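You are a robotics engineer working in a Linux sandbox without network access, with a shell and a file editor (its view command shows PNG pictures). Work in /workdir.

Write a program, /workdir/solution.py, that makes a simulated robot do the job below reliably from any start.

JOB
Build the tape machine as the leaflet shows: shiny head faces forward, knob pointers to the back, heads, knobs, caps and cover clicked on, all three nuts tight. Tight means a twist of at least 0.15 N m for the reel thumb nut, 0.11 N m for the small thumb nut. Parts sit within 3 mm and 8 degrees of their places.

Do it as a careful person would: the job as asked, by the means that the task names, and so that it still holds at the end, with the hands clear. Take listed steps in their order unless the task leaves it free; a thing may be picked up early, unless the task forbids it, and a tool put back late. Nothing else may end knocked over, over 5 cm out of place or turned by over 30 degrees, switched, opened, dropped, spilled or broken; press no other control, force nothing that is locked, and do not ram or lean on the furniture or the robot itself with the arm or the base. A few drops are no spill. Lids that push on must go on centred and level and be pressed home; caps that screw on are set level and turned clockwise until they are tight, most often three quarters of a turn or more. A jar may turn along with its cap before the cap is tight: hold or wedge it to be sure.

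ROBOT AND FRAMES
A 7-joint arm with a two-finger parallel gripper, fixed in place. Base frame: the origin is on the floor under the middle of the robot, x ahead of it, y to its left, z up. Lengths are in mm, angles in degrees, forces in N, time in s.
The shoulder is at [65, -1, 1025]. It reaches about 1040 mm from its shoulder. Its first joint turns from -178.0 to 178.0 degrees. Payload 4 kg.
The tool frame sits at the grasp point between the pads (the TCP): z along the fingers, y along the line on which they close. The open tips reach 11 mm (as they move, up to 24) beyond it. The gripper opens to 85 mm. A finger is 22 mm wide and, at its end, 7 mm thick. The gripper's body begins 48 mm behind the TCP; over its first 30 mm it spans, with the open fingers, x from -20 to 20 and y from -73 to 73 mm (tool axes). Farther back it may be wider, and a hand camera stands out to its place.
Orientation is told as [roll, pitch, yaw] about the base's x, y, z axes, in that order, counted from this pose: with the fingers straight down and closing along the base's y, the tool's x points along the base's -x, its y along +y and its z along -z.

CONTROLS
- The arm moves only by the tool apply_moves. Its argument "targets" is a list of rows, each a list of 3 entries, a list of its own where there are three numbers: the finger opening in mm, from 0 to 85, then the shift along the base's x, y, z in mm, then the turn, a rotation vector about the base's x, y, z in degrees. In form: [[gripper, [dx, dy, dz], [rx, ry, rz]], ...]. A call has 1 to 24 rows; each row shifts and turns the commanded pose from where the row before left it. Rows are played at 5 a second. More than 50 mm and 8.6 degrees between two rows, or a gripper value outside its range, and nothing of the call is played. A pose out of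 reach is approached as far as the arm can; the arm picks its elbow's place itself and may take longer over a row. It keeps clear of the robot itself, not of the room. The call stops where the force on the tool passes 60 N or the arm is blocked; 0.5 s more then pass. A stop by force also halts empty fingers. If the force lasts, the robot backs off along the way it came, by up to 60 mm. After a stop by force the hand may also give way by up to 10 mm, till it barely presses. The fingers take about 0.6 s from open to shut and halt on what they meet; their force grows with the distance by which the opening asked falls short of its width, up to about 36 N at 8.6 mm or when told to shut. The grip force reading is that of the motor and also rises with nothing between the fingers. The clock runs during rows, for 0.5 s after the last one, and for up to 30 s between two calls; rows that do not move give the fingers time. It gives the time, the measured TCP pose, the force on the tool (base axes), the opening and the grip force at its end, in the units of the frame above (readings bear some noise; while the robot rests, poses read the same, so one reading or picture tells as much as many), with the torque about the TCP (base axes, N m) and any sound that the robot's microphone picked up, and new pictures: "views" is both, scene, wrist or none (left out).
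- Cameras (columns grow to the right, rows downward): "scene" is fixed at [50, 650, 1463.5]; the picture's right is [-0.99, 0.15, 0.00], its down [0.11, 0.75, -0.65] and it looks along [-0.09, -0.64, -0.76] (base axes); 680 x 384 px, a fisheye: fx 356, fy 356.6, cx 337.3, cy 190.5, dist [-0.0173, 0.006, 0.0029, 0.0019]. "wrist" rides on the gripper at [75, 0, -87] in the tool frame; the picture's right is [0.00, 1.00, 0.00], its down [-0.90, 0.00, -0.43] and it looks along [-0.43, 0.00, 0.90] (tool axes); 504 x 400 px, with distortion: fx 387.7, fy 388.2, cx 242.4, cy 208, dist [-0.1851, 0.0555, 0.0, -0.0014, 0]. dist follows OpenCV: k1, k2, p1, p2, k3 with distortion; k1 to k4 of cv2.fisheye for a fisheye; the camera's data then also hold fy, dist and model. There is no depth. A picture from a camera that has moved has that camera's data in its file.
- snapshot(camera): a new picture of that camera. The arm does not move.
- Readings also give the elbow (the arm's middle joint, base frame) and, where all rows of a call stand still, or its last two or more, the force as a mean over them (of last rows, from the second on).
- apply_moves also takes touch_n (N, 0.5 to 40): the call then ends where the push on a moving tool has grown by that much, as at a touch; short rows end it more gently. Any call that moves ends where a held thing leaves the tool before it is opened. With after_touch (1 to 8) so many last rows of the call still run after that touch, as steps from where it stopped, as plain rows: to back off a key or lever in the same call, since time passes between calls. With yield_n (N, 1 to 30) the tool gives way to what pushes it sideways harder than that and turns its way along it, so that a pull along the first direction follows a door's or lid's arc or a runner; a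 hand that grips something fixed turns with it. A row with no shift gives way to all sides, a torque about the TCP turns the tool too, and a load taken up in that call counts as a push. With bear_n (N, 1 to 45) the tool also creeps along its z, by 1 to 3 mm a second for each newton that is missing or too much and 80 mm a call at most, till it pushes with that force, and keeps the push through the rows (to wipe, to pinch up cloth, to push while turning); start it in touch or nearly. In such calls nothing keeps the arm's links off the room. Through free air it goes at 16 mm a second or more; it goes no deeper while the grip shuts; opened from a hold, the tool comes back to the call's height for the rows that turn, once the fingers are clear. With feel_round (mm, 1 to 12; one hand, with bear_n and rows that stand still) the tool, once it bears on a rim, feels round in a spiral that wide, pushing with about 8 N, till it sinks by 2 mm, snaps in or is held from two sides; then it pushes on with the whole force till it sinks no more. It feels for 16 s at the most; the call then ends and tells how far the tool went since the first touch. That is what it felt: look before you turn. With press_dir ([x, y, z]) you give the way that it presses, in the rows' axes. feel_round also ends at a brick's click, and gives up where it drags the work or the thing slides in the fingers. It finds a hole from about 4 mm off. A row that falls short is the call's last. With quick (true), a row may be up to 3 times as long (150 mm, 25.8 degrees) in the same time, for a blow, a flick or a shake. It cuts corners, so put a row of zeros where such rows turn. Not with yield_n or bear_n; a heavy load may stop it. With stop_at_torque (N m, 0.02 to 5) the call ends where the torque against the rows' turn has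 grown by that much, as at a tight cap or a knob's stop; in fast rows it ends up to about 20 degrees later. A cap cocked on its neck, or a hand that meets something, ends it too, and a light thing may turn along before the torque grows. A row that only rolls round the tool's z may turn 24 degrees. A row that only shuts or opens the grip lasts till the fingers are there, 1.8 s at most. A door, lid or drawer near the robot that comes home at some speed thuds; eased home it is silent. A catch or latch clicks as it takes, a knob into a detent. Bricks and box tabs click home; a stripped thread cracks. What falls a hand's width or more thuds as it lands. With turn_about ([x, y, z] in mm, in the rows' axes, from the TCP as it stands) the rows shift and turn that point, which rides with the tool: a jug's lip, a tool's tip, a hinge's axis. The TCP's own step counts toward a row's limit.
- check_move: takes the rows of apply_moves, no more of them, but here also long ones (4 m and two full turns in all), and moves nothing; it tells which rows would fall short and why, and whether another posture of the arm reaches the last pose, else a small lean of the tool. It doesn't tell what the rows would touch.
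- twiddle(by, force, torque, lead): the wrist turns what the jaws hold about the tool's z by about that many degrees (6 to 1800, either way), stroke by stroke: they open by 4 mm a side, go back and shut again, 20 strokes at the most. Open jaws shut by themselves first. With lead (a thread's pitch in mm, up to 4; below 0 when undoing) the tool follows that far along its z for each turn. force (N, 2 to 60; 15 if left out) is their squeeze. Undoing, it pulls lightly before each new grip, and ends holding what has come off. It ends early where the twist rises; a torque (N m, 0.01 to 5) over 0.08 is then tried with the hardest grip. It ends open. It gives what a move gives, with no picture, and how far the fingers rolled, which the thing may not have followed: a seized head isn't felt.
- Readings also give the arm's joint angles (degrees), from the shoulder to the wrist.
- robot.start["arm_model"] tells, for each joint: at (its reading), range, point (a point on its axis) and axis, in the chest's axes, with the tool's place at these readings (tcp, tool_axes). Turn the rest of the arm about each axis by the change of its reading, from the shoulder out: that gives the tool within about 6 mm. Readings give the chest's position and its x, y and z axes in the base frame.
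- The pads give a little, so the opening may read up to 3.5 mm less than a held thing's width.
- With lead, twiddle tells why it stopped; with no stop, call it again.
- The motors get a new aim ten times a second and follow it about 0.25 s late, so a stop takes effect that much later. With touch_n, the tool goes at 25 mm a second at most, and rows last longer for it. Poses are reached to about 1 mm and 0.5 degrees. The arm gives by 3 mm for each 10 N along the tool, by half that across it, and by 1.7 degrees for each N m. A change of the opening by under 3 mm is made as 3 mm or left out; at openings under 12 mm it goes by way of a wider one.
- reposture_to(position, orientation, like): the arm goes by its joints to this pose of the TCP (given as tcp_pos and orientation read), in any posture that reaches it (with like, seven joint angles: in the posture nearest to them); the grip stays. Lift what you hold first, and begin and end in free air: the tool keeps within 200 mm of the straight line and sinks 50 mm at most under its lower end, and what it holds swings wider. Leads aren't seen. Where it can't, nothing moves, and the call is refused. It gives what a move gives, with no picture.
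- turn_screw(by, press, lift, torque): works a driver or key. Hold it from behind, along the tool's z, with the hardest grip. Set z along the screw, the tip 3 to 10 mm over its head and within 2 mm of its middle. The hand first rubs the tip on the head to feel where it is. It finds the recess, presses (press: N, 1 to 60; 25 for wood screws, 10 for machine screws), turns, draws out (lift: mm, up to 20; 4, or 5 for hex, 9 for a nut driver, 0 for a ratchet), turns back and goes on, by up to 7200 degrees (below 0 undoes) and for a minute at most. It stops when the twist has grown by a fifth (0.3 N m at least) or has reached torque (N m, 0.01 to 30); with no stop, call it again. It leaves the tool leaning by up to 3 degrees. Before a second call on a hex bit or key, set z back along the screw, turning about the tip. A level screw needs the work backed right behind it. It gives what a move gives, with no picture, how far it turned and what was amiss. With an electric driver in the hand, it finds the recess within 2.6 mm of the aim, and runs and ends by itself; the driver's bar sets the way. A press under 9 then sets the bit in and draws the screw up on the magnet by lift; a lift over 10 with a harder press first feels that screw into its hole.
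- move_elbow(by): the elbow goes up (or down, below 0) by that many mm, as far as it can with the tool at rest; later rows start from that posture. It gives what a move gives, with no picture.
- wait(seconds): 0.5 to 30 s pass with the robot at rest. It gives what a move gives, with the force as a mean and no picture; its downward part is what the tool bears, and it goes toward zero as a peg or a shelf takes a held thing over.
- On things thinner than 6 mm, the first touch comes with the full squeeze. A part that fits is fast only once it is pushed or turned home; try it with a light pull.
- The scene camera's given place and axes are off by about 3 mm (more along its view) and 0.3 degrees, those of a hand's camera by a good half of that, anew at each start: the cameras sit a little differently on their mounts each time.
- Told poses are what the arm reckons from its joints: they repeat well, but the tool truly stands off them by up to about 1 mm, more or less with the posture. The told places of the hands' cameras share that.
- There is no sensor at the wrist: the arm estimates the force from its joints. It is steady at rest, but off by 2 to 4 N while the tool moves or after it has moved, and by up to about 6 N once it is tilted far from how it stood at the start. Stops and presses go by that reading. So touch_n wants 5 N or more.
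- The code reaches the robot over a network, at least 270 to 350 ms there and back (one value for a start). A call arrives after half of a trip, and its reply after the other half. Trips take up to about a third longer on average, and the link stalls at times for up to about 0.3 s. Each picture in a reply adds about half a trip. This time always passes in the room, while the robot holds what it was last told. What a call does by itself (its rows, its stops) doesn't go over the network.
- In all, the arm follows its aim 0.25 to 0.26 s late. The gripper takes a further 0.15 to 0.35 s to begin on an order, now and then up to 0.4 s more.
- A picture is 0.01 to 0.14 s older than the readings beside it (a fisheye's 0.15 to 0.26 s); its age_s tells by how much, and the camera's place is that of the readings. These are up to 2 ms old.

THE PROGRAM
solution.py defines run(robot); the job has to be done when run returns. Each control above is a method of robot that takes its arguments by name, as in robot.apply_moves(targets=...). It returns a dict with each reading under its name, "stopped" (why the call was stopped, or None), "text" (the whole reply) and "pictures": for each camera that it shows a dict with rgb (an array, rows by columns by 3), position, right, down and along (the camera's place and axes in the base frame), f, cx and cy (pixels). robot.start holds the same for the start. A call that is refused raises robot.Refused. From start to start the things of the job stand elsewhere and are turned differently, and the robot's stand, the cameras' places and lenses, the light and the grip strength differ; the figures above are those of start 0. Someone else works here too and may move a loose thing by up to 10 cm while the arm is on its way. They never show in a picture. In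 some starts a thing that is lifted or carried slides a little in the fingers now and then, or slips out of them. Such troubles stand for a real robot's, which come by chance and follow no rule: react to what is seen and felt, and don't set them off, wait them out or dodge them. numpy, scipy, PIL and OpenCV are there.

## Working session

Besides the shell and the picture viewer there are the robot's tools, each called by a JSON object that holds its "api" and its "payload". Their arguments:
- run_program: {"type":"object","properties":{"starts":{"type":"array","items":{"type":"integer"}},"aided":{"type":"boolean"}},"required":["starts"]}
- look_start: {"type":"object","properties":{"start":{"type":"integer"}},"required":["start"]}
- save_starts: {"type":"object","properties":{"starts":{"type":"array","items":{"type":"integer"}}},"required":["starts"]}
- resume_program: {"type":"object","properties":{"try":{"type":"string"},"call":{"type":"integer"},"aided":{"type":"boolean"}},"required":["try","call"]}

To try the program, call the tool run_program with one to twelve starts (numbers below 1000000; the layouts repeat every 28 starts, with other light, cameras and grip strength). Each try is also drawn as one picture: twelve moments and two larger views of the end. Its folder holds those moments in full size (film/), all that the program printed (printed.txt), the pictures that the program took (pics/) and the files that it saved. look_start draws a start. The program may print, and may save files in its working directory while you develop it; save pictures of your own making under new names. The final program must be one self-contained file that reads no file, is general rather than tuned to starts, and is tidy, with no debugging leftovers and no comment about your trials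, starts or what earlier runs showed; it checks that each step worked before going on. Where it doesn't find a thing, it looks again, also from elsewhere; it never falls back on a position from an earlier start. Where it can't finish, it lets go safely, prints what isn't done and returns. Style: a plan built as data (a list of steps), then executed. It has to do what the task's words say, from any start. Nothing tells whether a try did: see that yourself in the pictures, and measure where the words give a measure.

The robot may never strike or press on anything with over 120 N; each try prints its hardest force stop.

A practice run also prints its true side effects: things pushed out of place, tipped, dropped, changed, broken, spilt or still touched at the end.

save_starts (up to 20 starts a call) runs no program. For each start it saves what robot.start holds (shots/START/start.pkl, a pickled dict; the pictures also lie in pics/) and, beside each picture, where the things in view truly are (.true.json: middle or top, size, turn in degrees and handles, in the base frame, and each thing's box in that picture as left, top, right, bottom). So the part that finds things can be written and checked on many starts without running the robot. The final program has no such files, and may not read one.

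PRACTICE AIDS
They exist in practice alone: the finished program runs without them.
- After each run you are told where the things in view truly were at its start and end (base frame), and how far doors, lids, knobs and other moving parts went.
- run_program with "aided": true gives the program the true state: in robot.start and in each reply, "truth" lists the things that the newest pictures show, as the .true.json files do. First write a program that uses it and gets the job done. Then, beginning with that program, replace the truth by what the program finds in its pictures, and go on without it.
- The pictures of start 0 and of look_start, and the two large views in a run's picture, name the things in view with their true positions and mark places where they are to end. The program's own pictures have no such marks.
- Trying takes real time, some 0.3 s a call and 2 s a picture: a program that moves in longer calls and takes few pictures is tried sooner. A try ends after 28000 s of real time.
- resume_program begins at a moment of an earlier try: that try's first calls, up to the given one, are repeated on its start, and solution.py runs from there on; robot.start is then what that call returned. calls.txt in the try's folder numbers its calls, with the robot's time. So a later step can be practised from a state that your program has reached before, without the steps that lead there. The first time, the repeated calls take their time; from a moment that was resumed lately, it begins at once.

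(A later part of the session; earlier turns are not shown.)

{"api": "run_program", "payload": {"starts": [504026,504027,504028,504029,504030,504031,504032,504033,504034,504035,504036,504037], "aided": true}}

```text
start 504026: the program ran to its end; ended at 3169 s after 883 calls; force stops 0; side effects: none; picture: runs/024_start504026/film.png
truly, at the start (base frame, mm): tape machine chassis middle [394.0, 382.0, 792.0], turned -43.0 degrees; reel platter middle [285.0, 616.0, 745.0], turned -164.0 degrees; full reel middle [200.0, 786.0, 752.0], turned -99.0 degrees; guide roller middle [442.0, 629.0, 749.0], turned -45.0 degrees; reel platter middle [579.0, 162.0, 745.0], turned 115.0 degrees; empty reel middle [807.0, 234.0, 752.0], turned -120.0 degrees; guide roller middle [379.0, 158.0, 749.0], turned 17.0 degrees; rubber pinch roller middle [491.0, 66.0, 749.0], turned 65.0 degrees; reel thumb nut middle [519.0, 500.0, 747.0], turned -136.0 degrees; roller cap middle [116.0, 453.0, 746.0], turned 115.0 degrees; speed knob middle [85.0, 520.0, 749.0], turned -155.0 degrees; reel thumb nut middle [650.0, 22.0, 747.0], turned 47.0 degrees; roller cap middle [677.0, 64.0, 746.0], turned 105.0 degrees; level knob middle [466.0, 128.0, 749.0], turned 151.0 degrees; erase head middle [272.0, 288.0, 750.0], turned -71.0 degrees; record head middle [663.0, 379.0, 750.0], turned -160.0 degrees
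truly, at the end (base frame, mm): tape machine chassis middle [394.0, 382.0, 792.0], turned -43.0 degrees; full reel middle [369.0, 466.0, 822.0], turned -143.0 degrees; guide roller middle [457.0, 276.0, 809.0], turned -91.0 degrees; reel platter middle [480.0, 363.0, 805.0], turned 71.0 degrees; empty reel middle [479.0, 364.0, 822.0], turned -90.0 degrees; guide roller middle [284.0, 437.0, 809.0], turned -19.0 degrees; rubber pinch roller middle [408.0, 258.0, 809.0], turned 82.0 degrees; reel thumb nut middle [370.0, 466.0, 841.0], turned -135.0 degrees; roller cap middle [284.0, 436.0, 825.0], turned 120.0 degrees; speed knob middle [248.0, 397.0, 809.0], turned -42.0 degrees; reel thumb nut middle [480.0, 364.0, 841.0], turned 58.0 degrees; roller cap middle [457.0, 276.0, 825.0], turned 100.0 degrees; level knob middle [283.0, 365.0, 809.0], turned -42.0 degrees; small thumb nut middle [408.0, 259.0, 825.0], turned 122.0 degrees; head cover middle [359.0, 344.0, 828.0], turned -43.0 degrees; tape machine leaflet middle [703.0, 640.0, 873.0], turned -29.0 degrees
0 56 part slipped out of the fingers; 5 360 s not the guide roller; 15 749 part slipped out of the fingers; 15 776 part slipped out of the fingers; The tape machine is built.
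cpu 496 calls 883

start 504027: the program ran to its end; ended at 2613 s after 573 calls; force stops 0; side effects: td playback on the floor; picture: runs/024_start504027/film.png
truly, at the start (base frame, mm): tape machine chassis middle [326.0, 437.0, 792.0], turned -44.0 degrees; reel platter middle [304.0, 728.0, 745.0], turned 108.0 degrees; full reel middle [191.0, 796.0, 752.0], turned -13.0 degrees; guide roller middle [34.0, 544.0, 749.0], turned 95.0 degrees; reel platter middle [459.0, 597.0, 745.0], turned 73.0 degrees; empty reel middle [699.0, 263.0, 752.0], turned 116.0 degrees; guide roller middle [495.0, 103.0, 749.0], turned 137.0 degrees; rubber pinch roller middle [294.0, 252.0, 749.0], turned -85.0 degrees; reel thumb nut middle [128.0, 597.0, 747.0], turned 89.0 degrees; roller cap middle [90.0, 492.0, 746.0], turned -135.0 degrees; speed knob middle [95.0, 550.0, 749.0], turned -72.0 degrees; reel thumb nut middle [509.0, 207.0, 747.0], turned -115.0 degrees; roller cap middle [543.0, 522.0, 746.0], turned 135.0 degrees; level knob middle [540.0, 255.0, 749.0], turned -85.0 degrees; erase head middle [175.0, 648.0, 750.0], turned -115.0 degrees; record head middle [454.0, 238.0, 750.0], turned -35.0 degrees
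truly, at the end (base frame, mm): tape machine chassis middle [326.0, 437.0, 792.0], turned -44.0 degrees; reel platter middle [304.0, 728.0, 745.0], turned 108.0 degrees; full reel middle [191.0, 796.0, 752.0], turned -13.0 degrees; guide roller middle [34.0, 544.0, 749.0], turned 95.0 degrees; reel platter middle [459.0, 597.0, 745.0], turned 73.0 degrees; empty reel middle [699.0, 263.0, 752.0], turned 116.0 degrees; guide roller middle [495.0, 103.0, 749.0], turned 137.0 degrees; reel thumb nut middle [128.0, 597.0, 747.0], turned 89.0 degrees; roller cap middle [90.0, 492.0, 746.0], turned -135.0 degrees; speed knob middle [95.0, 550.0, 749.0], turned -72.0 degrees; reel thumb nut middle [509.0, 207.0, 747.0], turned -115.0 degrees; roller cap middle [543.0, 522.0, 746.0], turned 135.0 degrees; level knob middle [540.0, 255.0, 749.0], turned -85.0 degrees; erase head middle [264.0, 423.0, 808.0], turned -44.0 degrees; small thumb nut middle [566.0, 315.0, 746.0], turned -42.0 degrees; head cover middle [70.0, 826.0, 745.0], turned 44.0 degrees
2 281 playback head is nowhere to be seen; 2 304 layback head is to be seen standing on t; 2 334 playback head is nowhere to be seen; 2 356 layback head is to be seen standing on t; 2 380 playback head is nowhere to be seen; 2 398 layback head is to be seen standing on t; 2 427 playback head is nowhere to be seen; 2 447 layback head is to be seen standing on t; 2 470 playback head is nowhere to be seen; 2 490 layback head is to be seen standing on t; 2 521 playback head is nowhere to be seen; 2 539 layback head is to be seen standing on t; 2 569 playback head is nowhere to be seen; Stopped: the playback head is nowhere to be seen.
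Not done: step 2, playback head; step 3, speed knob; step 3, level knob; step 4, left guide roller; step 4, right guide roller; step 4, rubber pinch roller; step 5, small thumb nut; step 5, left roller cap; step 5, right roller cap; step 6, head cover; step 7, left reel platter; step 7, right reel platter; step 8, full reel; step 8, empty reel; step 9, left reel thumb nut; step 9, right reel thumb nut
cpu 845 calls 573

start 504028: the program ran to its end; ended at 3021 s after 749 calls; force stops 0; side effects: td pinch nut on the floor; picture: runs/024_start504028/film.png
truly, at the start (base frame, mm): tape machine chassis middle [340.0, 369.0, 792.0], turned -45.0 degrees; reel platter middle [224.0, 622.0, 745.0], turned 84.0 degrees; full reel middle [319.0, 698.0, 752.0], turned -142.0 degrees; guide roller middle [137.0, 693.0, 749.0], turned 154.0 degrees; reel platter middle [595.0, 411.0, 745.0], turned 101.0 degrees; empty reel middle [612.0, 45.0, 752.0], turned -83.0 degrees; guide roller middle [530.0, 228.0, 749.0], turned -142.0 degrees; rubber pinch roller middle [422.0, 143.0, 749.0], turned -58.0 degrees; reel thumb nut middle [104.0, 393.0, 747.0], turned -75.0 degrees; roller cap middle [143.0, 539.0, 746.0], turned -80.0 degrees; speed knob middle [110.0, 583.0, 749.0], turned 155.0 degrees; reel thumb nut middle [451.0, 68.0, 747.0], turned -17.0 degrees; roller cap middle [303.0, 199.0, 746.0], turned -80.0 degrees; level knob middle [578.0, 210.0, 749.0], turned 152.0 degrees; erase head middle [431.0, 595.0, 750.0], turned -83.0 degrees; record head middle [497.0, 138.0, 750.0], turned 23.0 degrees
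truly, at the end (base frame, mm): tape machine chassis middle [340.0, 369.0, 792.0], turned -45.0 degrees; reel platter middle [224.0, 622.0, 745.0], turned 84.0 degrees; full reel middle [319.0, 698.0, 752.0], turned -142.0 degrees; guide roller middle [399.0, 261.0, 809.0], turned 109.0 degrees; reel platter middle [595.0, 411.0, 745.0], turned 101.0 degrees; guide roller middle [232.0, 427.0, 809.0], turned -79.0 degrees; rubber pinch roller middle [350.0, 245.0, 809.0], turned 18.0 degrees; reel thumb nut middle [104.0, 393.0, 747.0], turned -75.0 degrees; speed knob middle [194.0, 390.0, 809.0], turned -46.0 degrees; roller cap middle [305.0, 200.0, 746.0], turned -80.0 degrees; level knob middle [228.0, 356.0, 809.0], turned -47.0 degrees; erase head middle [278.0, 355.0, 808.0], turned -45.0 degrees; record head middle [302.0, 331.0, 808.0], turned -47.0 degrees; playback head middle [326.0, 307.0, 809.0], turned -45.0 degrees; head cover middle [-68.0, 573.0, 745.0], turned 101.0 degrees; tape machine leaflet middle [701.0, 576.0, 873.0], turned -55.0 degrees
8 522 small thumb nut is nowhere to be seen; 8 544 mall thumb nut is to be seen standing on; 8 654 e is no room to grip the small thumb nut; 8 694 e is no room to grip the small thumb nut; 8 699 arm did not get where it was going; 8 701 arm did not get where it was going; 8 703 arm did not get where it was going; 8 705 arm did not get where it was going; 8 707 arm did not get where it was going; 8 709 arm did not get where it was going; 8 745 e is no room to grip the small thumb nut; Stopped: there is no room to grip the small thumb nut.
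Not done: step 5, small thumb nut; step 5, left roller cap; step 5, right roller cap; step 6, head cover; step 7, left reel platter; step 7, right reel platter; step 8, full reel; step 8, empty reel; step 9, left reel thumb nut; step 9, right reel thumb nut
cpu 818 calls 749

start 504029: the program ran to its end; ended at 1167 s after 290 calls; force stops 0; side effects: none; picture: runs/024_start504029/film.png
truly, at the start (base frame, mm): tape machine chassis middle [461.0, 440.0, 792.0], turned 134.0 degrees; reel platter middle [466.0, 670.0, 745.0], turned -129.0 degrees; full reel middle [297.0, 625.0, 752.0], turned -49.0 degrees; guide roller middle [236.0, 533.0, 749.0], turned -90.0 degrees; reel platter middle [586.0, 114.0, 745.0], turned -69.0 degrees; empty reel middle [779.0, 151.0, 752.0], turned -60.0 degrees; rubber pinch roller middle [655.0, 305.0, 749.0], turned -170.0 degrees; reel thumb nut middle [156.0, 491.0, 747.0], turned 156.0 degrees; roller cap middle [353.0, 700.0, 746.0], turned -96.0 degrees; speed knob middle [451.0, 227.0, 749.0], turned -33.0 degrees; reel thumb nut middle [515.0, 154.0, 747.0], turned 147.0 degrees; roller cap middle [391.0, 298.0, 746.0], turned 157.0 degrees; level knob middle [681.0, 359.0, 749.0], turned -51.0 degrees; erase head middle [107.0, 589.0, 750.0], turned -165.0 degrees; record head middle [667.0, 33.0, 750.0], turned -35.0 degrees; playback head middle [183.0, 605.0, 750.0], turned 156.0 degrees
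truly, at the end (base frame, mm): tape machine chassis middle [461.0, 440.0, 792.0], turned 134.0 degrees; reel platter middle [466.0, 670.0, 745.0], turned -129.0 degrees; full reel middle [297.0, 626.0, 752.0], turned -49.0 degrees; guide roller middle [236.0, 533.0, 749.0], turned -90.0 degrees; rubber pinch roller middle [655.0, 305.0, 749.0], turned -170.0 degrees; reel thumb nut middle [156.0, 491.0, 747.0], turned 156.0 degrees; roller cap middle [353.0, 700.0, 746.0], turned -96.0 degrees; speed knob middle [451.0, 227.0, 749.0], turned -33.0 degrees; reel thumb nut middle [515.0, 154.0, 747.0], turned 147.0 degrees; roller cap middle [391.0, 298.0, 746.0], turned 157.0 degrees; erase head middle [523.0, 453.0, 808.0], turned 134.0 degrees; record head middle [499.0, 477.0, 808.0], turned 134.0 degrees; playback head middle [347.0, 574.0, 750.0], turned -51.0 degrees; head cover middle [212.0, 757.0, 745.0], turned 87.0 degrees; tape machine leaflet middle [738.0, 643.0, 873.0], turned -38.0 degrees
2 164 e is no room to grip the playback head; 2 174 e is no room to grip the playback head; 2 184 e is no room to grip the playback head; 2 194 e is no room to grip the playback head; 2 204 e is no room to grip the playback head; 2 214 e is no room to grip the playback head; 2 224 e is no room to grip the playback head; 2 234 e is no room to grip the playback head; 2 244 e is no room to grip the playback head; 2 254 e is no room to grip the playback head; 2 264 e is no room to grip the playback head; 2 274 e is no room to grip the playback head; 2 284 e is no room to grip the playback head; Stopped: there is no room to grip the playback head.
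Not done: step 2, playback head; step 3, speed knob; step 3, level knob; step 4, left guide roller; step 4, right guide roller; step 4, rubber pinch roller; step 5, small thumb nut; step 5, left roller cap; step 5, right roller cap; step 6, head cover; step 7, left reel platter; step 7, right reel platter; step 8, full reel; step 8, empty reel; step 9, left reel thumb nut; step 9, right reel thumb nut
cpu 359 calls 290

start 504030: the program ran to its end; ended at 2642 s after 820 calls; force stops 0; side effects: none; picture: runs/024_start504030/film.png
truly, at the start (base frame, mm): tape machine chassis middle [305.0, 470.0, 792.0], turned -45.0 degrees; reel platter middle [382.0, 695.0, 745.0], turned -163.0 degrees; full reel middle [-10.0, 748.0, 752.0], turned -102.0 degrees; guide roller middle [149.0, 680.0, 749.0], turned -130.0 degrees; reel platter middle [542.0, 506.0, 745.0], turned -174.0 degrees; empty reel middle [600.0, 339.0, 752.0], turned -55.0 degrees; guide roller middle [348.0, 218.0, 749.0], turned -21.0 degrees; rubber pinch roller middle [409.0, 196.0, 749.0], turned 87.0 degrees; reel thumb nut middle [132.0, 434.0, 747.0], turned -79.0 degrees; roller cap middle [321.0, 778.0, 746.0], turned 35.0 degrees; speed knob middle [81.0, 679.0, 749.0], turned 124.0 degrees; reel thumb nut middle [411.0, 618.0, 747.0], turned -146.0 degrees; roller cap middle [557.0, 426.0, 746.0], turned -38.0 degrees; level knob middle [173.0, 380.0, 749.0], turned 38.0 degrees; erase head middle [-106.0, 622.0, 750.0], turned 52.0 degrees; record head middle [221.0, 324.0, 750.0], turned 86.0 degrees
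truly, at the end (base frame, mm): tape machine chassis middle [300.0, 469.0, 792.0], turned -44.0 degrees; reel platter middle [382.0, 695.0, 745.0], turned -163.0 degrees; full reel middle [-10.0, 748.0, 752.0], turned -102.0 degrees; guide roller middle [191.0, 525.0, 809.0], turned -40.0 degrees; reel platter middle [421.0, 220.0, 745.0], turned -32.0 degrees; empty reel middle [600.0, 339.0, 752.0], turned -55.0 degrees; guide roller middle [452.0, 256.0, 749.0], turned -91.0 degrees; rubber pinch roller middle [312.0, 346.0, 809.0], turned 133.0 degrees; reel thumb nut middle [132.0, 434.0, 747.0], turned -79.0 degrees; roller cap middle [361.0, 362.0, 825.0], turned -65.0 degrees; speed knob middle [154.0, 487.0, 809.0], turned -43.0 degrees; reel thumb nut middle [411.0, 618.0, 747.0], turned -146.0 degrees; roller cap middle [191.0, 525.0, 825.0], turned 60.0 degrees; level knob middle [189.0, 454.0, 809.0], turned -43.0 degrees; small thumb nut middle [312.0, 345.0, 825.0], turned 79.0 degrees; head cover middle [264.0, 431.0, 828.0], turned -44.0 degrees
2 158 part slipped out of the fingers; 5 376 s not the guide roller; 12 719 part slipped out of the fingers; 12 748 chassis is not where it was; 12 764 thing is in the way of the fingers; 12 769 thing is in the way of the fingers; 12 774 thing is in the way of the fingers; 12 779 thing is in the way of the fingers; 12 784 thing is in the way of the fingers; 12 789 thing is in the way of the fingers; 12 794 thing is in the way of the fingers; 12 799 thing is in the way of the fingers; 12 804 thing is in the way of the fingers; 12 809 thing is in the way of the fingers; 12 814 thing is in the way of the fingers; Stopped: something is in the way of the fingers.
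Not done: step 7, left reel platter; step 7, right reel platter; step 8, full reel; step 8, empty reel; step 9, left reel thumb nut; step 9, right reel thumb nut
cpu 449 calls 820

start 504031: the program ran to its end; ended at 2314 s after 670 calls; force stops 0; side effects: none; picture: runs/024_start504031/film.png
truly, at the start (base frame, mm): tape machine chassis middle [341.0, 458.0, 792.0], turned -46.0 degrees; reel platter middle [478.0, 557.0, 745.0], turned -28.0 degrees; full reel middle [134.0, 723.0, 752.0], turned -45.0 degrees; guide roller middle [392.0, 737.0, 749.0], turned 99.0 degrees; reel platter middle [677.0, 385.0, 745.0], turned 79.0 degrees; empty reel middle [814.0, 338.0, 752.0], turned -166.0 degrees; guide roller middle [463.0, 245.0, 749.0], turned 13.0 degrees; rubber pinch roller middle [676.0, 166.0, 749.0], turned -42.0 degrees; reel thumb nut middle [425.0, 610.0, 747.0], turned -9.0 degrees; roller cap middle [173.0, 603.0, 746.0], turned 176.0 degrees; speed knob middle [61.0, 477.0, 749.0], turned -8.0 degrees; reel thumb nut middle [377.0, 201.0, 747.0], turned 47.0 degrees; roller cap middle [521.0, 266.0, 746.0], turned -14.0 degrees; level knob middle [201.0, 370.0, 749.0], turned 43.0 degrees; erase head middle [339.0, 678.0, 750.0], turned -147.0 degrees; record head middle [611.0, 272.0, 750.0], turned -29.0 degrees
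truly, at the end (base frame, mm): tape machine chassis middle [341.0, 458.0, 792.0], turned -46.0 degrees; reel platter middle [478.0, 557.0, 745.0], turned -28.0 degrees; full reel middle [134.0, 723.0, 752.0], turned -45.0 degrees; guide roller middle [392.0, 737.0, 749.0], turned 99.0 degrees; reel platter middle [677.0, 385.0, 745.0], turned 79.0 degrees; empty reel middle [814.0, 338.0, 752.0], turned -166.0 degrees; guide roller middle [463.0, 245.0, 749.0], turned 13.0 degrees; rubber pinch roller middle [676.0, 166.0, 749.0], turned -42.0 degrees; reel thumb nut middle [425.0, 610.0, 747.0], turned -9.0 degrees; roller cap middle [173.0, 603.0, 746.0], turned 176.0 degrees; speed knob middle [196.0, 482.0, 809.0], turned -46.0 degrees; reel thumb nut middle [377.0, 201.0, 747.0], turned 47.0 degrees; roller cap middle [521.0, 266.0, 746.0], turned -14.0 degrees; level knob middle [201.0, 370.0, 749.0], turned 43.0 degrees; erase head middle [279.0, 445.0, 808.0], turned -46.0 degrees; record head middle [303.0, 421.0, 808.0], turned -46.0 degrees
4 304 level knob could not be taken up; 4 332 level knob could not be taken up; 4 360 level knob could not be taken up; 4 388 level knob could not be taken up; 4 416 level knob could not be taken up; 4 444 level knob could not be taken up; 4 472 level knob could not be taken up; 4 500 level knob could not be taken up; 4 528 level knob could not be taken up; 4 556 level knob could not be taken up; 4 584 level knob could not be taken up; 4 612 level knob could not be taken up; 4 640 level knob could not be taken up; 4 668 level knob could not be taken up; Stopped: the level knob could not be taken up.
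Not done: step 3, level knob; step 4, left guide roller; step 4, right guide roller; step 4, rubber pinch roller; step 5, small thumb nut; step 5, left roller cap; step 5, right roller cap; step 6, head cover; step 7, left reel platter; step 7, right reel platter; step 8, full reel; step 8, empty reel; step 9, left reel thumb nut; step 9, right reel thumb nut
cpu 483 calls 670

start 504032: the program ran to its end; ended at 3600 s after 952 calls; force stops 0; side effects: none; picture: runs/024_start504032/film.png
truly, at the start (base frame, mm): tape machine chassis middle [466.0, 366.0, 792.0], turned 140.0 degrees; reel platter middle [457.0, 617.0, 745.0], turned 40.0 degrees; full reel middle [199.0, 640.0, 752.0], turned -89.0 degrees; guide roller middle [269.0, 488.0, 749.0], turned -78.0 degrees; reel platter middle [594.0, 106.0, 745.0], turned 123.0 degrees; empty reel middle [851.0, 148.0, 752.0], turned 36.0 degrees; guide roller middle [518.0, 17.0, 749.0], turned -124.0 degrees; rubber pinch roller middle [674.0, 200.0, 749.0], turned -40.0 degrees; reel thumb nut middle [193.0, 343.0, 747.0], turned 148.0 degrees; roller cap middle [413.0, 202.0, 746.0], turned -76.0 degrees; speed knob middle [192.0, 472.0, 749.0], turned 44.0 degrees; reel thumb nut middle [332.0, 196.0, 747.0], turned -77.0 degrees; roller cap middle [698.0, 61.0, 746.0], turned -180.0 degrees; level knob middle [733.0, 15.0, 749.0], turned 37.0 degrees; erase head middle [221.0, 406.0, 750.0], turned 162.0 degrees; record head middle [569.0, 168.0, 750.0], turned -100.0 degrees
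truly, at the end (base frame, mm): tape machine chassis middle [466.0, 362.0, 792.0], turned 138.0 degrees; reel platter middle [381.0, 379.0, 805.0], turned 45.0 degrees; full reel middle [492.0, 278.0, 822.0], turned -99.0 degrees; guide roller middle [401.0, 467.0, 809.0], turned 172.0 degrees; empty reel middle [380.0, 378.0, 822.0], turned 35.0 degrees; guide roller middle [578.0, 310.0, 809.0], turned -176.0 degrees; rubber pinch roller middle [449.0, 485.0, 809.0], turned 76.0 degrees; reel thumb nut middle [492.0, 279.0, 841.0], turned 156.0 degrees; roller cap middle [578.0, 310.0, 825.0], turned 9.0 degrees; speed knob middle [613.0, 349.0, 809.0], turned 135.0 degrees; reel thumb nut middle [380.0, 378.0, 841.0], turned -91.0 degrees; roller cap middle [401.0, 467.0, 825.0], turned -157.0 degrees; level knob middle [577.0, 381.0, 809.0], turned 138.0 degrees; erase head middle [527.0, 379.0, 808.0], turned 138.0 degrees; record head middle [502.0, 402.0, 808.0], turned 139.0 degrees; playback head middle [476.0, 425.0, 808.0], turned 139.0 degrees
2 122 playback head is no longer there; 8 607 chassis is not where it was; The tape machine is built.
cpu 613 calls 952

start 504033: the program ran to its end; ended at 2856 s after 738 calls; force stops 0; side effects: none; picture: runs/024_start504033/film.png
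truly, at the start (base frame, mm): tape machine chassis middle [453.0, -29.0, 792.0], turned -88.0 degrees; reel platter middle [511.0, 209.0, 745.0], turned -179.0 degrees; full reel middle [578.0, 345.0, 752.0], turned -59.0 degrees; guide roller middle [612.0, 171.0, 749.0], turned 19.0 degrees; reel platter middle [382.0, -269.0, 745.0], turned 75.0 degrees; empty reel middle [621.0, -376.0, 752.0], turned 16.0 degrees; guide roller middle [670.0, -57.0, 749.0], turned -148.0 degrees; rubber pinch roller middle [276.0, -20.0, 749.0], turned -136.0 degrees; reel thumb nut middle [433.0, 215.0, 747.0], turned 98.0 degrees; roller cap middle [340.0, 309.0, 746.0], turned 101.0 degrees; speed knob middle [408.0, 286.0, 749.0], turned 178.0 degrees; level knob middle [688.0, -207.0, 749.0], turned -97.0 degrees; erase head middle [625.0, 91.0, 750.0], turned -90.0 degrees; record head middle [311.0, -246.0, 750.0], turned -71.0 degrees; playback head middle [670.0, 63.0, 750.0], turned -171.0 degrees; head cover middle [352.0, 416.0, 745.0], turned 97.0 degrees
truly, at the end (base frame, mm): tape machine chassis middle [453.0, -29.0, 792.0], turned -88.0 degrees; reel platter middle [511.0, 209.0, 745.0], turned -179.0 degrees; full reel middle [578.0, 345.0, 752.0], turned -59.0 degrees; guide roller middle [415.0, 87.0, 809.0], turned -23.0 degrees; reel platter middle [382.0, -269.0, 745.0], turned 75.0 degrees; empty reel middle [621.0, -376.0, 752.0], turned 16.0 degrees; guide roller middle [422.0, -148.0, 809.0], turned 147.0 degrees; rubber pinch roller middle [375.0, -125.0, 809.0], turned -111.0 degrees; reel thumb nut middle [345.0, 263.0, 747.0], turned 109.0 degrees; speed knob middle [362.0, 86.0, 809.0], turned -87.0 degrees; reel thumb nut middle [409.0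, -380.0, 747.0], turned -69.0 degrees; roller cap middle [415.0, 88.0, 825.0], turned 87.0 degrees; level knob middle [363.0, 38.0, 809.0], turned -90.0 degrees; erase head middle [399.0, 3.0, 808.0], turned -88.0 degrees; record head middle [400.0, -31.0, 808.0], turned -89.0 degrees; playback head middle [401.0, -65.0, 808.0], turned -88.0 degrees
11 571 fingers did not close on the head cover; 11 605 head cover is nowhere to be seen; 11 623 ead cover is to be seen standing on the ; 11 655 head cover is nowhere to be seen; 11 673 ead cover is to be seen standing on the ; 11 715 head cover is nowhere to be seen; 11 736 ead cover is to be seen standing on the ; Stopped: no head cover is to be seen standing on the bench.
Not done: step 6, head cover; step 7, left reel platter; step 7, right reel platter; step 8, full reel; step 8, empty reel; step 9, left reel thumb nut; step 9, right reel thumb nut
cpu 742 calls 738

start 504034: the program ran to its end; ended at 3414 s after 894 calls; force stops 0; side effects: none; picture: runs/024_start504034/film.png
truly, at the start (base frame, mm): tape machine chassis middle [462.0, 121.0, 792.0], turned 85.0 degrees; reel platter middle [433.0, 543.0, 745.0], turned 60.0 degrees; full reel middle [522.0, 401.0, 752.0], turned 159.0 degrees; reel platter middle [607.0, -147.0, 745.0], turned 10.0 degrees; empty reel middle [630.0, -281.0, 752.0], turned 53.0 degrees; guide roller middle [364.0, -144.0, 749.0], turned -14.0 degrees; rubber pinch roller middle [371.0, -251.0, 749.0], turned -124.0 degrees; reel thumb nut middle [681.0, 118.0, 747.0], turned -17.0 degrees; speed knob middle [619.0, 222.0, 749.0], turned -117.0 degrees; reel thumb nut middle [442.0, -147.0, 747.0], turned -2.0 degrees; level knob middle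 [520.0, -120.0, 749.0], turned 154.0 degrees; record head middle [623.0, 24.0, 750.0], turned 168.0 degrees; small thumb nut middle [519.0, -277.0, 746.0], turned -79.0 degrees; head cover middle [329.0, 401.0, 745.0], turned -78.0 degrees
truly, at the end (base frame, mm): tape machine chassis middle [462.0, 121.0, 792.0], turned 85.0 degrees; full reel middle [410.0, 50.0, 822.0], turned 135.0 degrees; guide roller middle [508.0, 235.0, 809.0], turned 51.0 degrees; reel platter middle [424.0, 199.0, 805.0], turned -10.0 degrees; empty reel middle [424.0, 200.0, 822.0], turned 139.0 degrees; rubber pinch roller middle [552.0, 207.0, 809.0], turned -98.0 degrees; reel thumb nut middle [424.0, 199.0, 841.0], turned -149.0 degrees; roller cap middle [508.0, 235.0, 825.0], turned 16.0 degrees; speed knob middle [539.0, -5.0, 809.0], turned 82.0 degrees; reel thumb nut middle [410.0, 50.0, 841.0], turned -60.0 degrees; small thumb nut middle [551.0, 207.0, 825.0], turned -155.0 degrees; head cover middle [514.0, 116.0, 828.0], turned -95.0 degrees; tape machine leaflet middle [855.0, 168.0, 873.0], turned -100.0 degrees
0 135 part slipped out of the fingers; 1 223 record head has shifted in the fingers; 5 341 s not the guide roller; 8 479 e is no room to grip the small thumb nut; 9 593 part slipped out of the fingers; 9 610 part slipped out of the fingers; The tape machine is built.
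cpu 596 calls 894

start 504035: the program ran to its end; ended at 2899 s after 850 calls; force stops 0; side effects: none; picture: runs/024_start504035/film.png
truly, at the start (base frame, mm): tape machine chassis middle [327.0, -347.0, 792.0], turned 46.0 degrees; reel platter middle [545.0, -379.0, 745.0], turned -77.0 degrees; full reel middle [745.0, -193.0, 752.0], turned -35.0 degrees; guide roller middle [645.0, -134.0, 749.0], turned 127.0 degrees; reel platter middle [15.0, -487.0, 745.0], turned 138.0 degrees; empty reel middle [324.0, -656.0, 752.0], turned -144.0 degrees; guide roller middle [-32.0, -576.0, 749.0], turned 180.0 degrees; rubber pinch roller middle [234.0, -715.0, 749.0], turned -40.0 degrees; reel thumb nut middle [642.0, -424.0, 747.0], turned -26.0 degrees; roller cap middle [479.0, -224.0, 746.0], turned 69.0 degrees; speed knob middle [493.0, -485.0, 749.0], turned -127.0 degrees; reel thumb nut middle [133.0, -532.0, 747.0], turned -109.0 degrees; roller cap middle [144.0, -447.0, 746.0], turned -144.0 degrees; level knob middle [117.0, -809.0, 749.0], turned 176.0 degrees; erase head middle [498.0, -168.0, 750.0], turned -162.0 degrees; record head middle [90.0, -606.0, 750.0], turned -134.0 degrees
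truly, at the end (base frame, mm): tape machine chassis middle [327.0, -347.0, 792.0], turned 46.0 degrees; reel platter middle [346.0, -261.0, 805.0], turned -3.0 degrees; full reel middle [243.0, -370.0, 822.0], turned -122.0 degrees; guide roller middle [434.0, -286.0, 809.0], turned 104.0 degrees; empty reel middle [346.0, -262.0, 822.0], turned -67.0 degrees; guide roller middle [271.0, -457.0, 809.0], turned 96.0 degrees; rubber pinch roller middle [450.0, -335.0, 809.0], turned 5.0 degrees; reel thumb nut middle [242.0, -370.0, 841.0], turned 53.0 degrees; roller cap middle [433.0, -286.0, 825.0], turned -25.0 degrees; speed knob middle [309.0, -493.0, 809.0], turned 46.0 degrees; reel thumb nut middle [346.0, -262.0, 841.0], turned 120.0 degrees; roller cap middle [271.0, -457.0, 825.0], turned 24.0 degrees; level knob middle [342.0, -459.0, 809.0], turned 46.0 degrees; erase head middle [342.0, -409.0, 808.0], turned 46.0 degrees; record head middle [365.0, -384.0, 808.0], turned 46.0 degrees; playback head middle [389.0, -359.0, 808.0], turned 46.0 degrees
The tape machine is built.
cpu 389 calls 850

start 504036: the program ran to its end; ended at 3185 s after 849 calls; force stops 0; side effects: none; picture: runs/024_start504036/film.png
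truly, at the start (base frame, mm): tape machine chassis middle [414.0, 371.0, 792.0], turned -45.0 degrees; reel platter middle [229.0, 529.0, 745.0], turned 16.0 degrees; full reel middle [560.0, 481.0, 752.0], turned -42.0 degrees; guide roller middle [276.0, 584.0, 749.0], turned -136.0 degrees; reel platter middle [647.0, 15.0, 745.0], turned -43.0 degrees; empty reel middle [701.0, 201.0, 752.0], turned 48.0 degrees; guide roller middle [553.0, 207.0, 749.0], turned -100.0 degrees; rubber pinch roller middle [471.0, 121.0, 749.0], turned 60.0 degrees; reel thumb nut middle [151.0, 379.0, 747.0], turned -174.0 degrees; roller cap middle [478.0, 526.0, 746.0], turned 162.0 degrees; speed knob middle [160.0, 461.0, 749.0], turned -53.0 degrees; reel thumb nut middle [617.0, 270.0, 747.0], turned 139.0 degrees; roller cap middle [610.0, 94.0, 746.0], turned -105.0 degrees; level knob middle [407.0, 163.0, 749.0], turned 106.0 degrees; erase head middle [329.0, 228.0, 750.0], turned 131.0 degrees; record head middle [683.0, 402.0, 750.0], turned -122.0 degrees
truly, at the end (base frame, mm): tape machine chassis middle [414.0, 371.0, 792.0], turned -45.0 degrees; reel platter middle [499.0, 350.0, 805.0], turned -14.0 degrees; full reel middle [392.0, 456.0, 822.0], turned -67.0 degrees; guide roller middle [306.0, 430.0, 809.0], turned -140.0 degrees; empty reel middle [498.0, 350.0, 822.0], turned 27.0 degrees; guide roller middle [473.0, 263.0, 809.0], turned -96.0 degrees; rubber pinch roller middle [422.0, 248.0, 809.0], turned 135.0 degrees; reel thumb nut middle [392.0, 456.0, 841.0], turned 36.0 degrees; roller cap middle [305.0, 430.0, 825.0], turned 115.0 degrees; speed knob middle [268.0, 393.0, 809.0], turned -46.0 degrees; reel thumb nut middle [498.0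, 350.0, 841.0], turned -1.0 degrees; roller cap middle [472.0, 263.0, 825.0], turned -101.0 degrees; level knob middle [302.0, 359.0, 809.0], turned -45.0 degrees; erase head middle [352.0, 358.0, 808.0], turned -45.0 degrees; record head middle [376.0, 334.0, 808.0], turned -44.0 degrees; playback head middle [400.0, 309.0, 808.0], turned -45.0 degrees
5 343 s not the guide roller; The tape machine is built.
cpu 513 calls 849

start 504037: the program ran to its end; ended at 2669 s after 559 calls; force stops 0; side effects: none; picture: runs/024_start504037/film.png
truly, at the start (base frame, mm): tape machine chassis middle [507.0, 188.0, 792.0], turned -88.0 degrees; reel platter middle [545.0, 657.0, 745.0], turned -94.0 degrees; full reel middle [590.0, 512.0, 752.0], turned -90.0 degrees; guide roller middle [549.0, 397.0, 749.0], turned 88.0 degrees; reel platter middle [693.0, 122.0, 745.0], turned 84.0 degrees; empty reel middle [693.0, -204.0, 752.0], turned 127.0 degrees; guide roller middle [463.0, -185.0, 749.0], turned -96.0 degrees; rubber pinch roller middle [543.0, -34.0, 749.0], turned -23.0 degrees; reel thumb nut middle [674.0, 367.0, 747.0], turned -33.0 degrees; roller cap middle [408.0, 624.0, 746.0], turned 126.0 degrees; speed knob middle [667.0, 191.0, 749.0], turned -6.0 degrees; reel thumb nut middle [604.0, -89.0, 747.0], turned 118.0 degrees; roller cap middle [715.0, 62.0, 746.0], turned -116.0 degrees; level knob middle [346.0, 224.0, 749.0], turned 151.0 degrees; erase head middle [696.0, 473.0, 750.0], turned 19.0 degrees; record head middle [523.0, -214.0, 750.0], turned -130.0 degrees
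truly, at the end (base frame, mm): tape machine chassis middle [507.0, 188.0, 792.0], turned -88.0 degrees; reel platter middle [545.0, 657.0, 745.0], turned -94.0 degrees; full reel middle [590.0, 512.0, 752.0], turned -90.0 degrees; guide roller middle [549.0, 397.0, 749.0], turned 88.0 degrees; reel platter middle [693.0, 122.0, 745.0], turned 84.0 degrees; empty reel middle [693.0, -204.0, 752.0], turned 127.0 degrees; guide roller middle [463.0, -185.0, 749.0], turned -96.0 degrees; rubber pinch roller middle [543.0, -34.0, 749.0], turned -23.0 degrees; reel thumb nut middle [674.0, 367.0, 747.0], turned -33.0 degrees; roller cap middle [408.0, 624.0, 746.0], turned 126.0 degrees; speed knob middle [667.0, 191.0, 749.0], turned -6.0 degrees; reel thumb nut middle [604.0, -89.0, 747.0], turned 118.0 degrees; level knob middle [346.0, 228.0, 749.0], turned 148.0 degrees; erase head middle [452.0, 219.0, 808.0], turned -88.0 degrees; record head middle [454.0, 185.0, 808.0], turned -88.0 degrees; playback head middle [152.0, 57.0, 55.0], turned -68.0 degrees
2 175 playback head is nowhere to be seen; 2 202 layback head is to be seen standing on t; 2 244 playback head is nowhere to be seen; 2 266 layback head is to be seen standing on t; 2 301 playback head is nowhere to be seen; 2 321 layback head is to be seen standing on t; 2 359 playback head is nowhere to be seen; 2 381 layback head is to be seen standing on t; 2 426 playback head is nowhere to be seen; 2 447 layback head is to be seen standing on t; 2 494 playback head is nowhere to be seen; 2 515 layback head is to be seen standing on t; 2 555 playback head is nowhere to be seen; Stopped: the playback head is nowhere to be seen.
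Not done: step 2, playback head; step 3, speed knob; step 3, level knob; step 4, left guide roller; step 4, right guide roller; step 4, rubber pinch roller; step 5, small thumb nut; step 5, left roller cap; step 5, right roller cap; step 6, head cover; step 7, left reel platter; step 7, right reel platter; step 8, full reel; step 8, empty reel; step 9, left reel thumb nut; step 9, right reel thumb nut
cpu 903 calls 559
```

```bash
cd /workdir; ls; ls runs | tail -20; wc -l src/*; cat mk.sh
```

```text
__pycache__
dev
mk.sh
pics
runs
shots
solution.py
src
src_017
start0
tools
v
020_start2846
020_start2847
020_start2848
020_start2849
020_start2850
020_start2851
020_start2852
020_start2853
024_start504026
024_start504027
024_start504028
024_start504029
024_start504030
024_start504031
024_start504032
024_start504033
024_start504034
024_start504035
024_start504036
024_start504037
  214 src/10_head.py
  218 src/20_kit.py
  301 src/30_view.py
  118 src/40_fallen.py
  207 src/50_arm.py
  213 src/60_bench.py
  225 src/70_scout.py
   74 src/75_grips.py
  221 src/80_handle.py
  196 src/85_build.py
 1987 total
#!/bin/bash
# ./mk.sh [dev files...] : src + dev files -> solution.py ; without dev files the notes are stripped (final)
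cd /workdir
if [ $# -eq 0 ]; then cat src/*.py | grep -v '\.note(' > solution.py; else cat src/*.py "$@" > solution.py; fi
python3 -m py_compile solution.py
python3 /workdir/tools/chk.py | grep -v 'self note'
```

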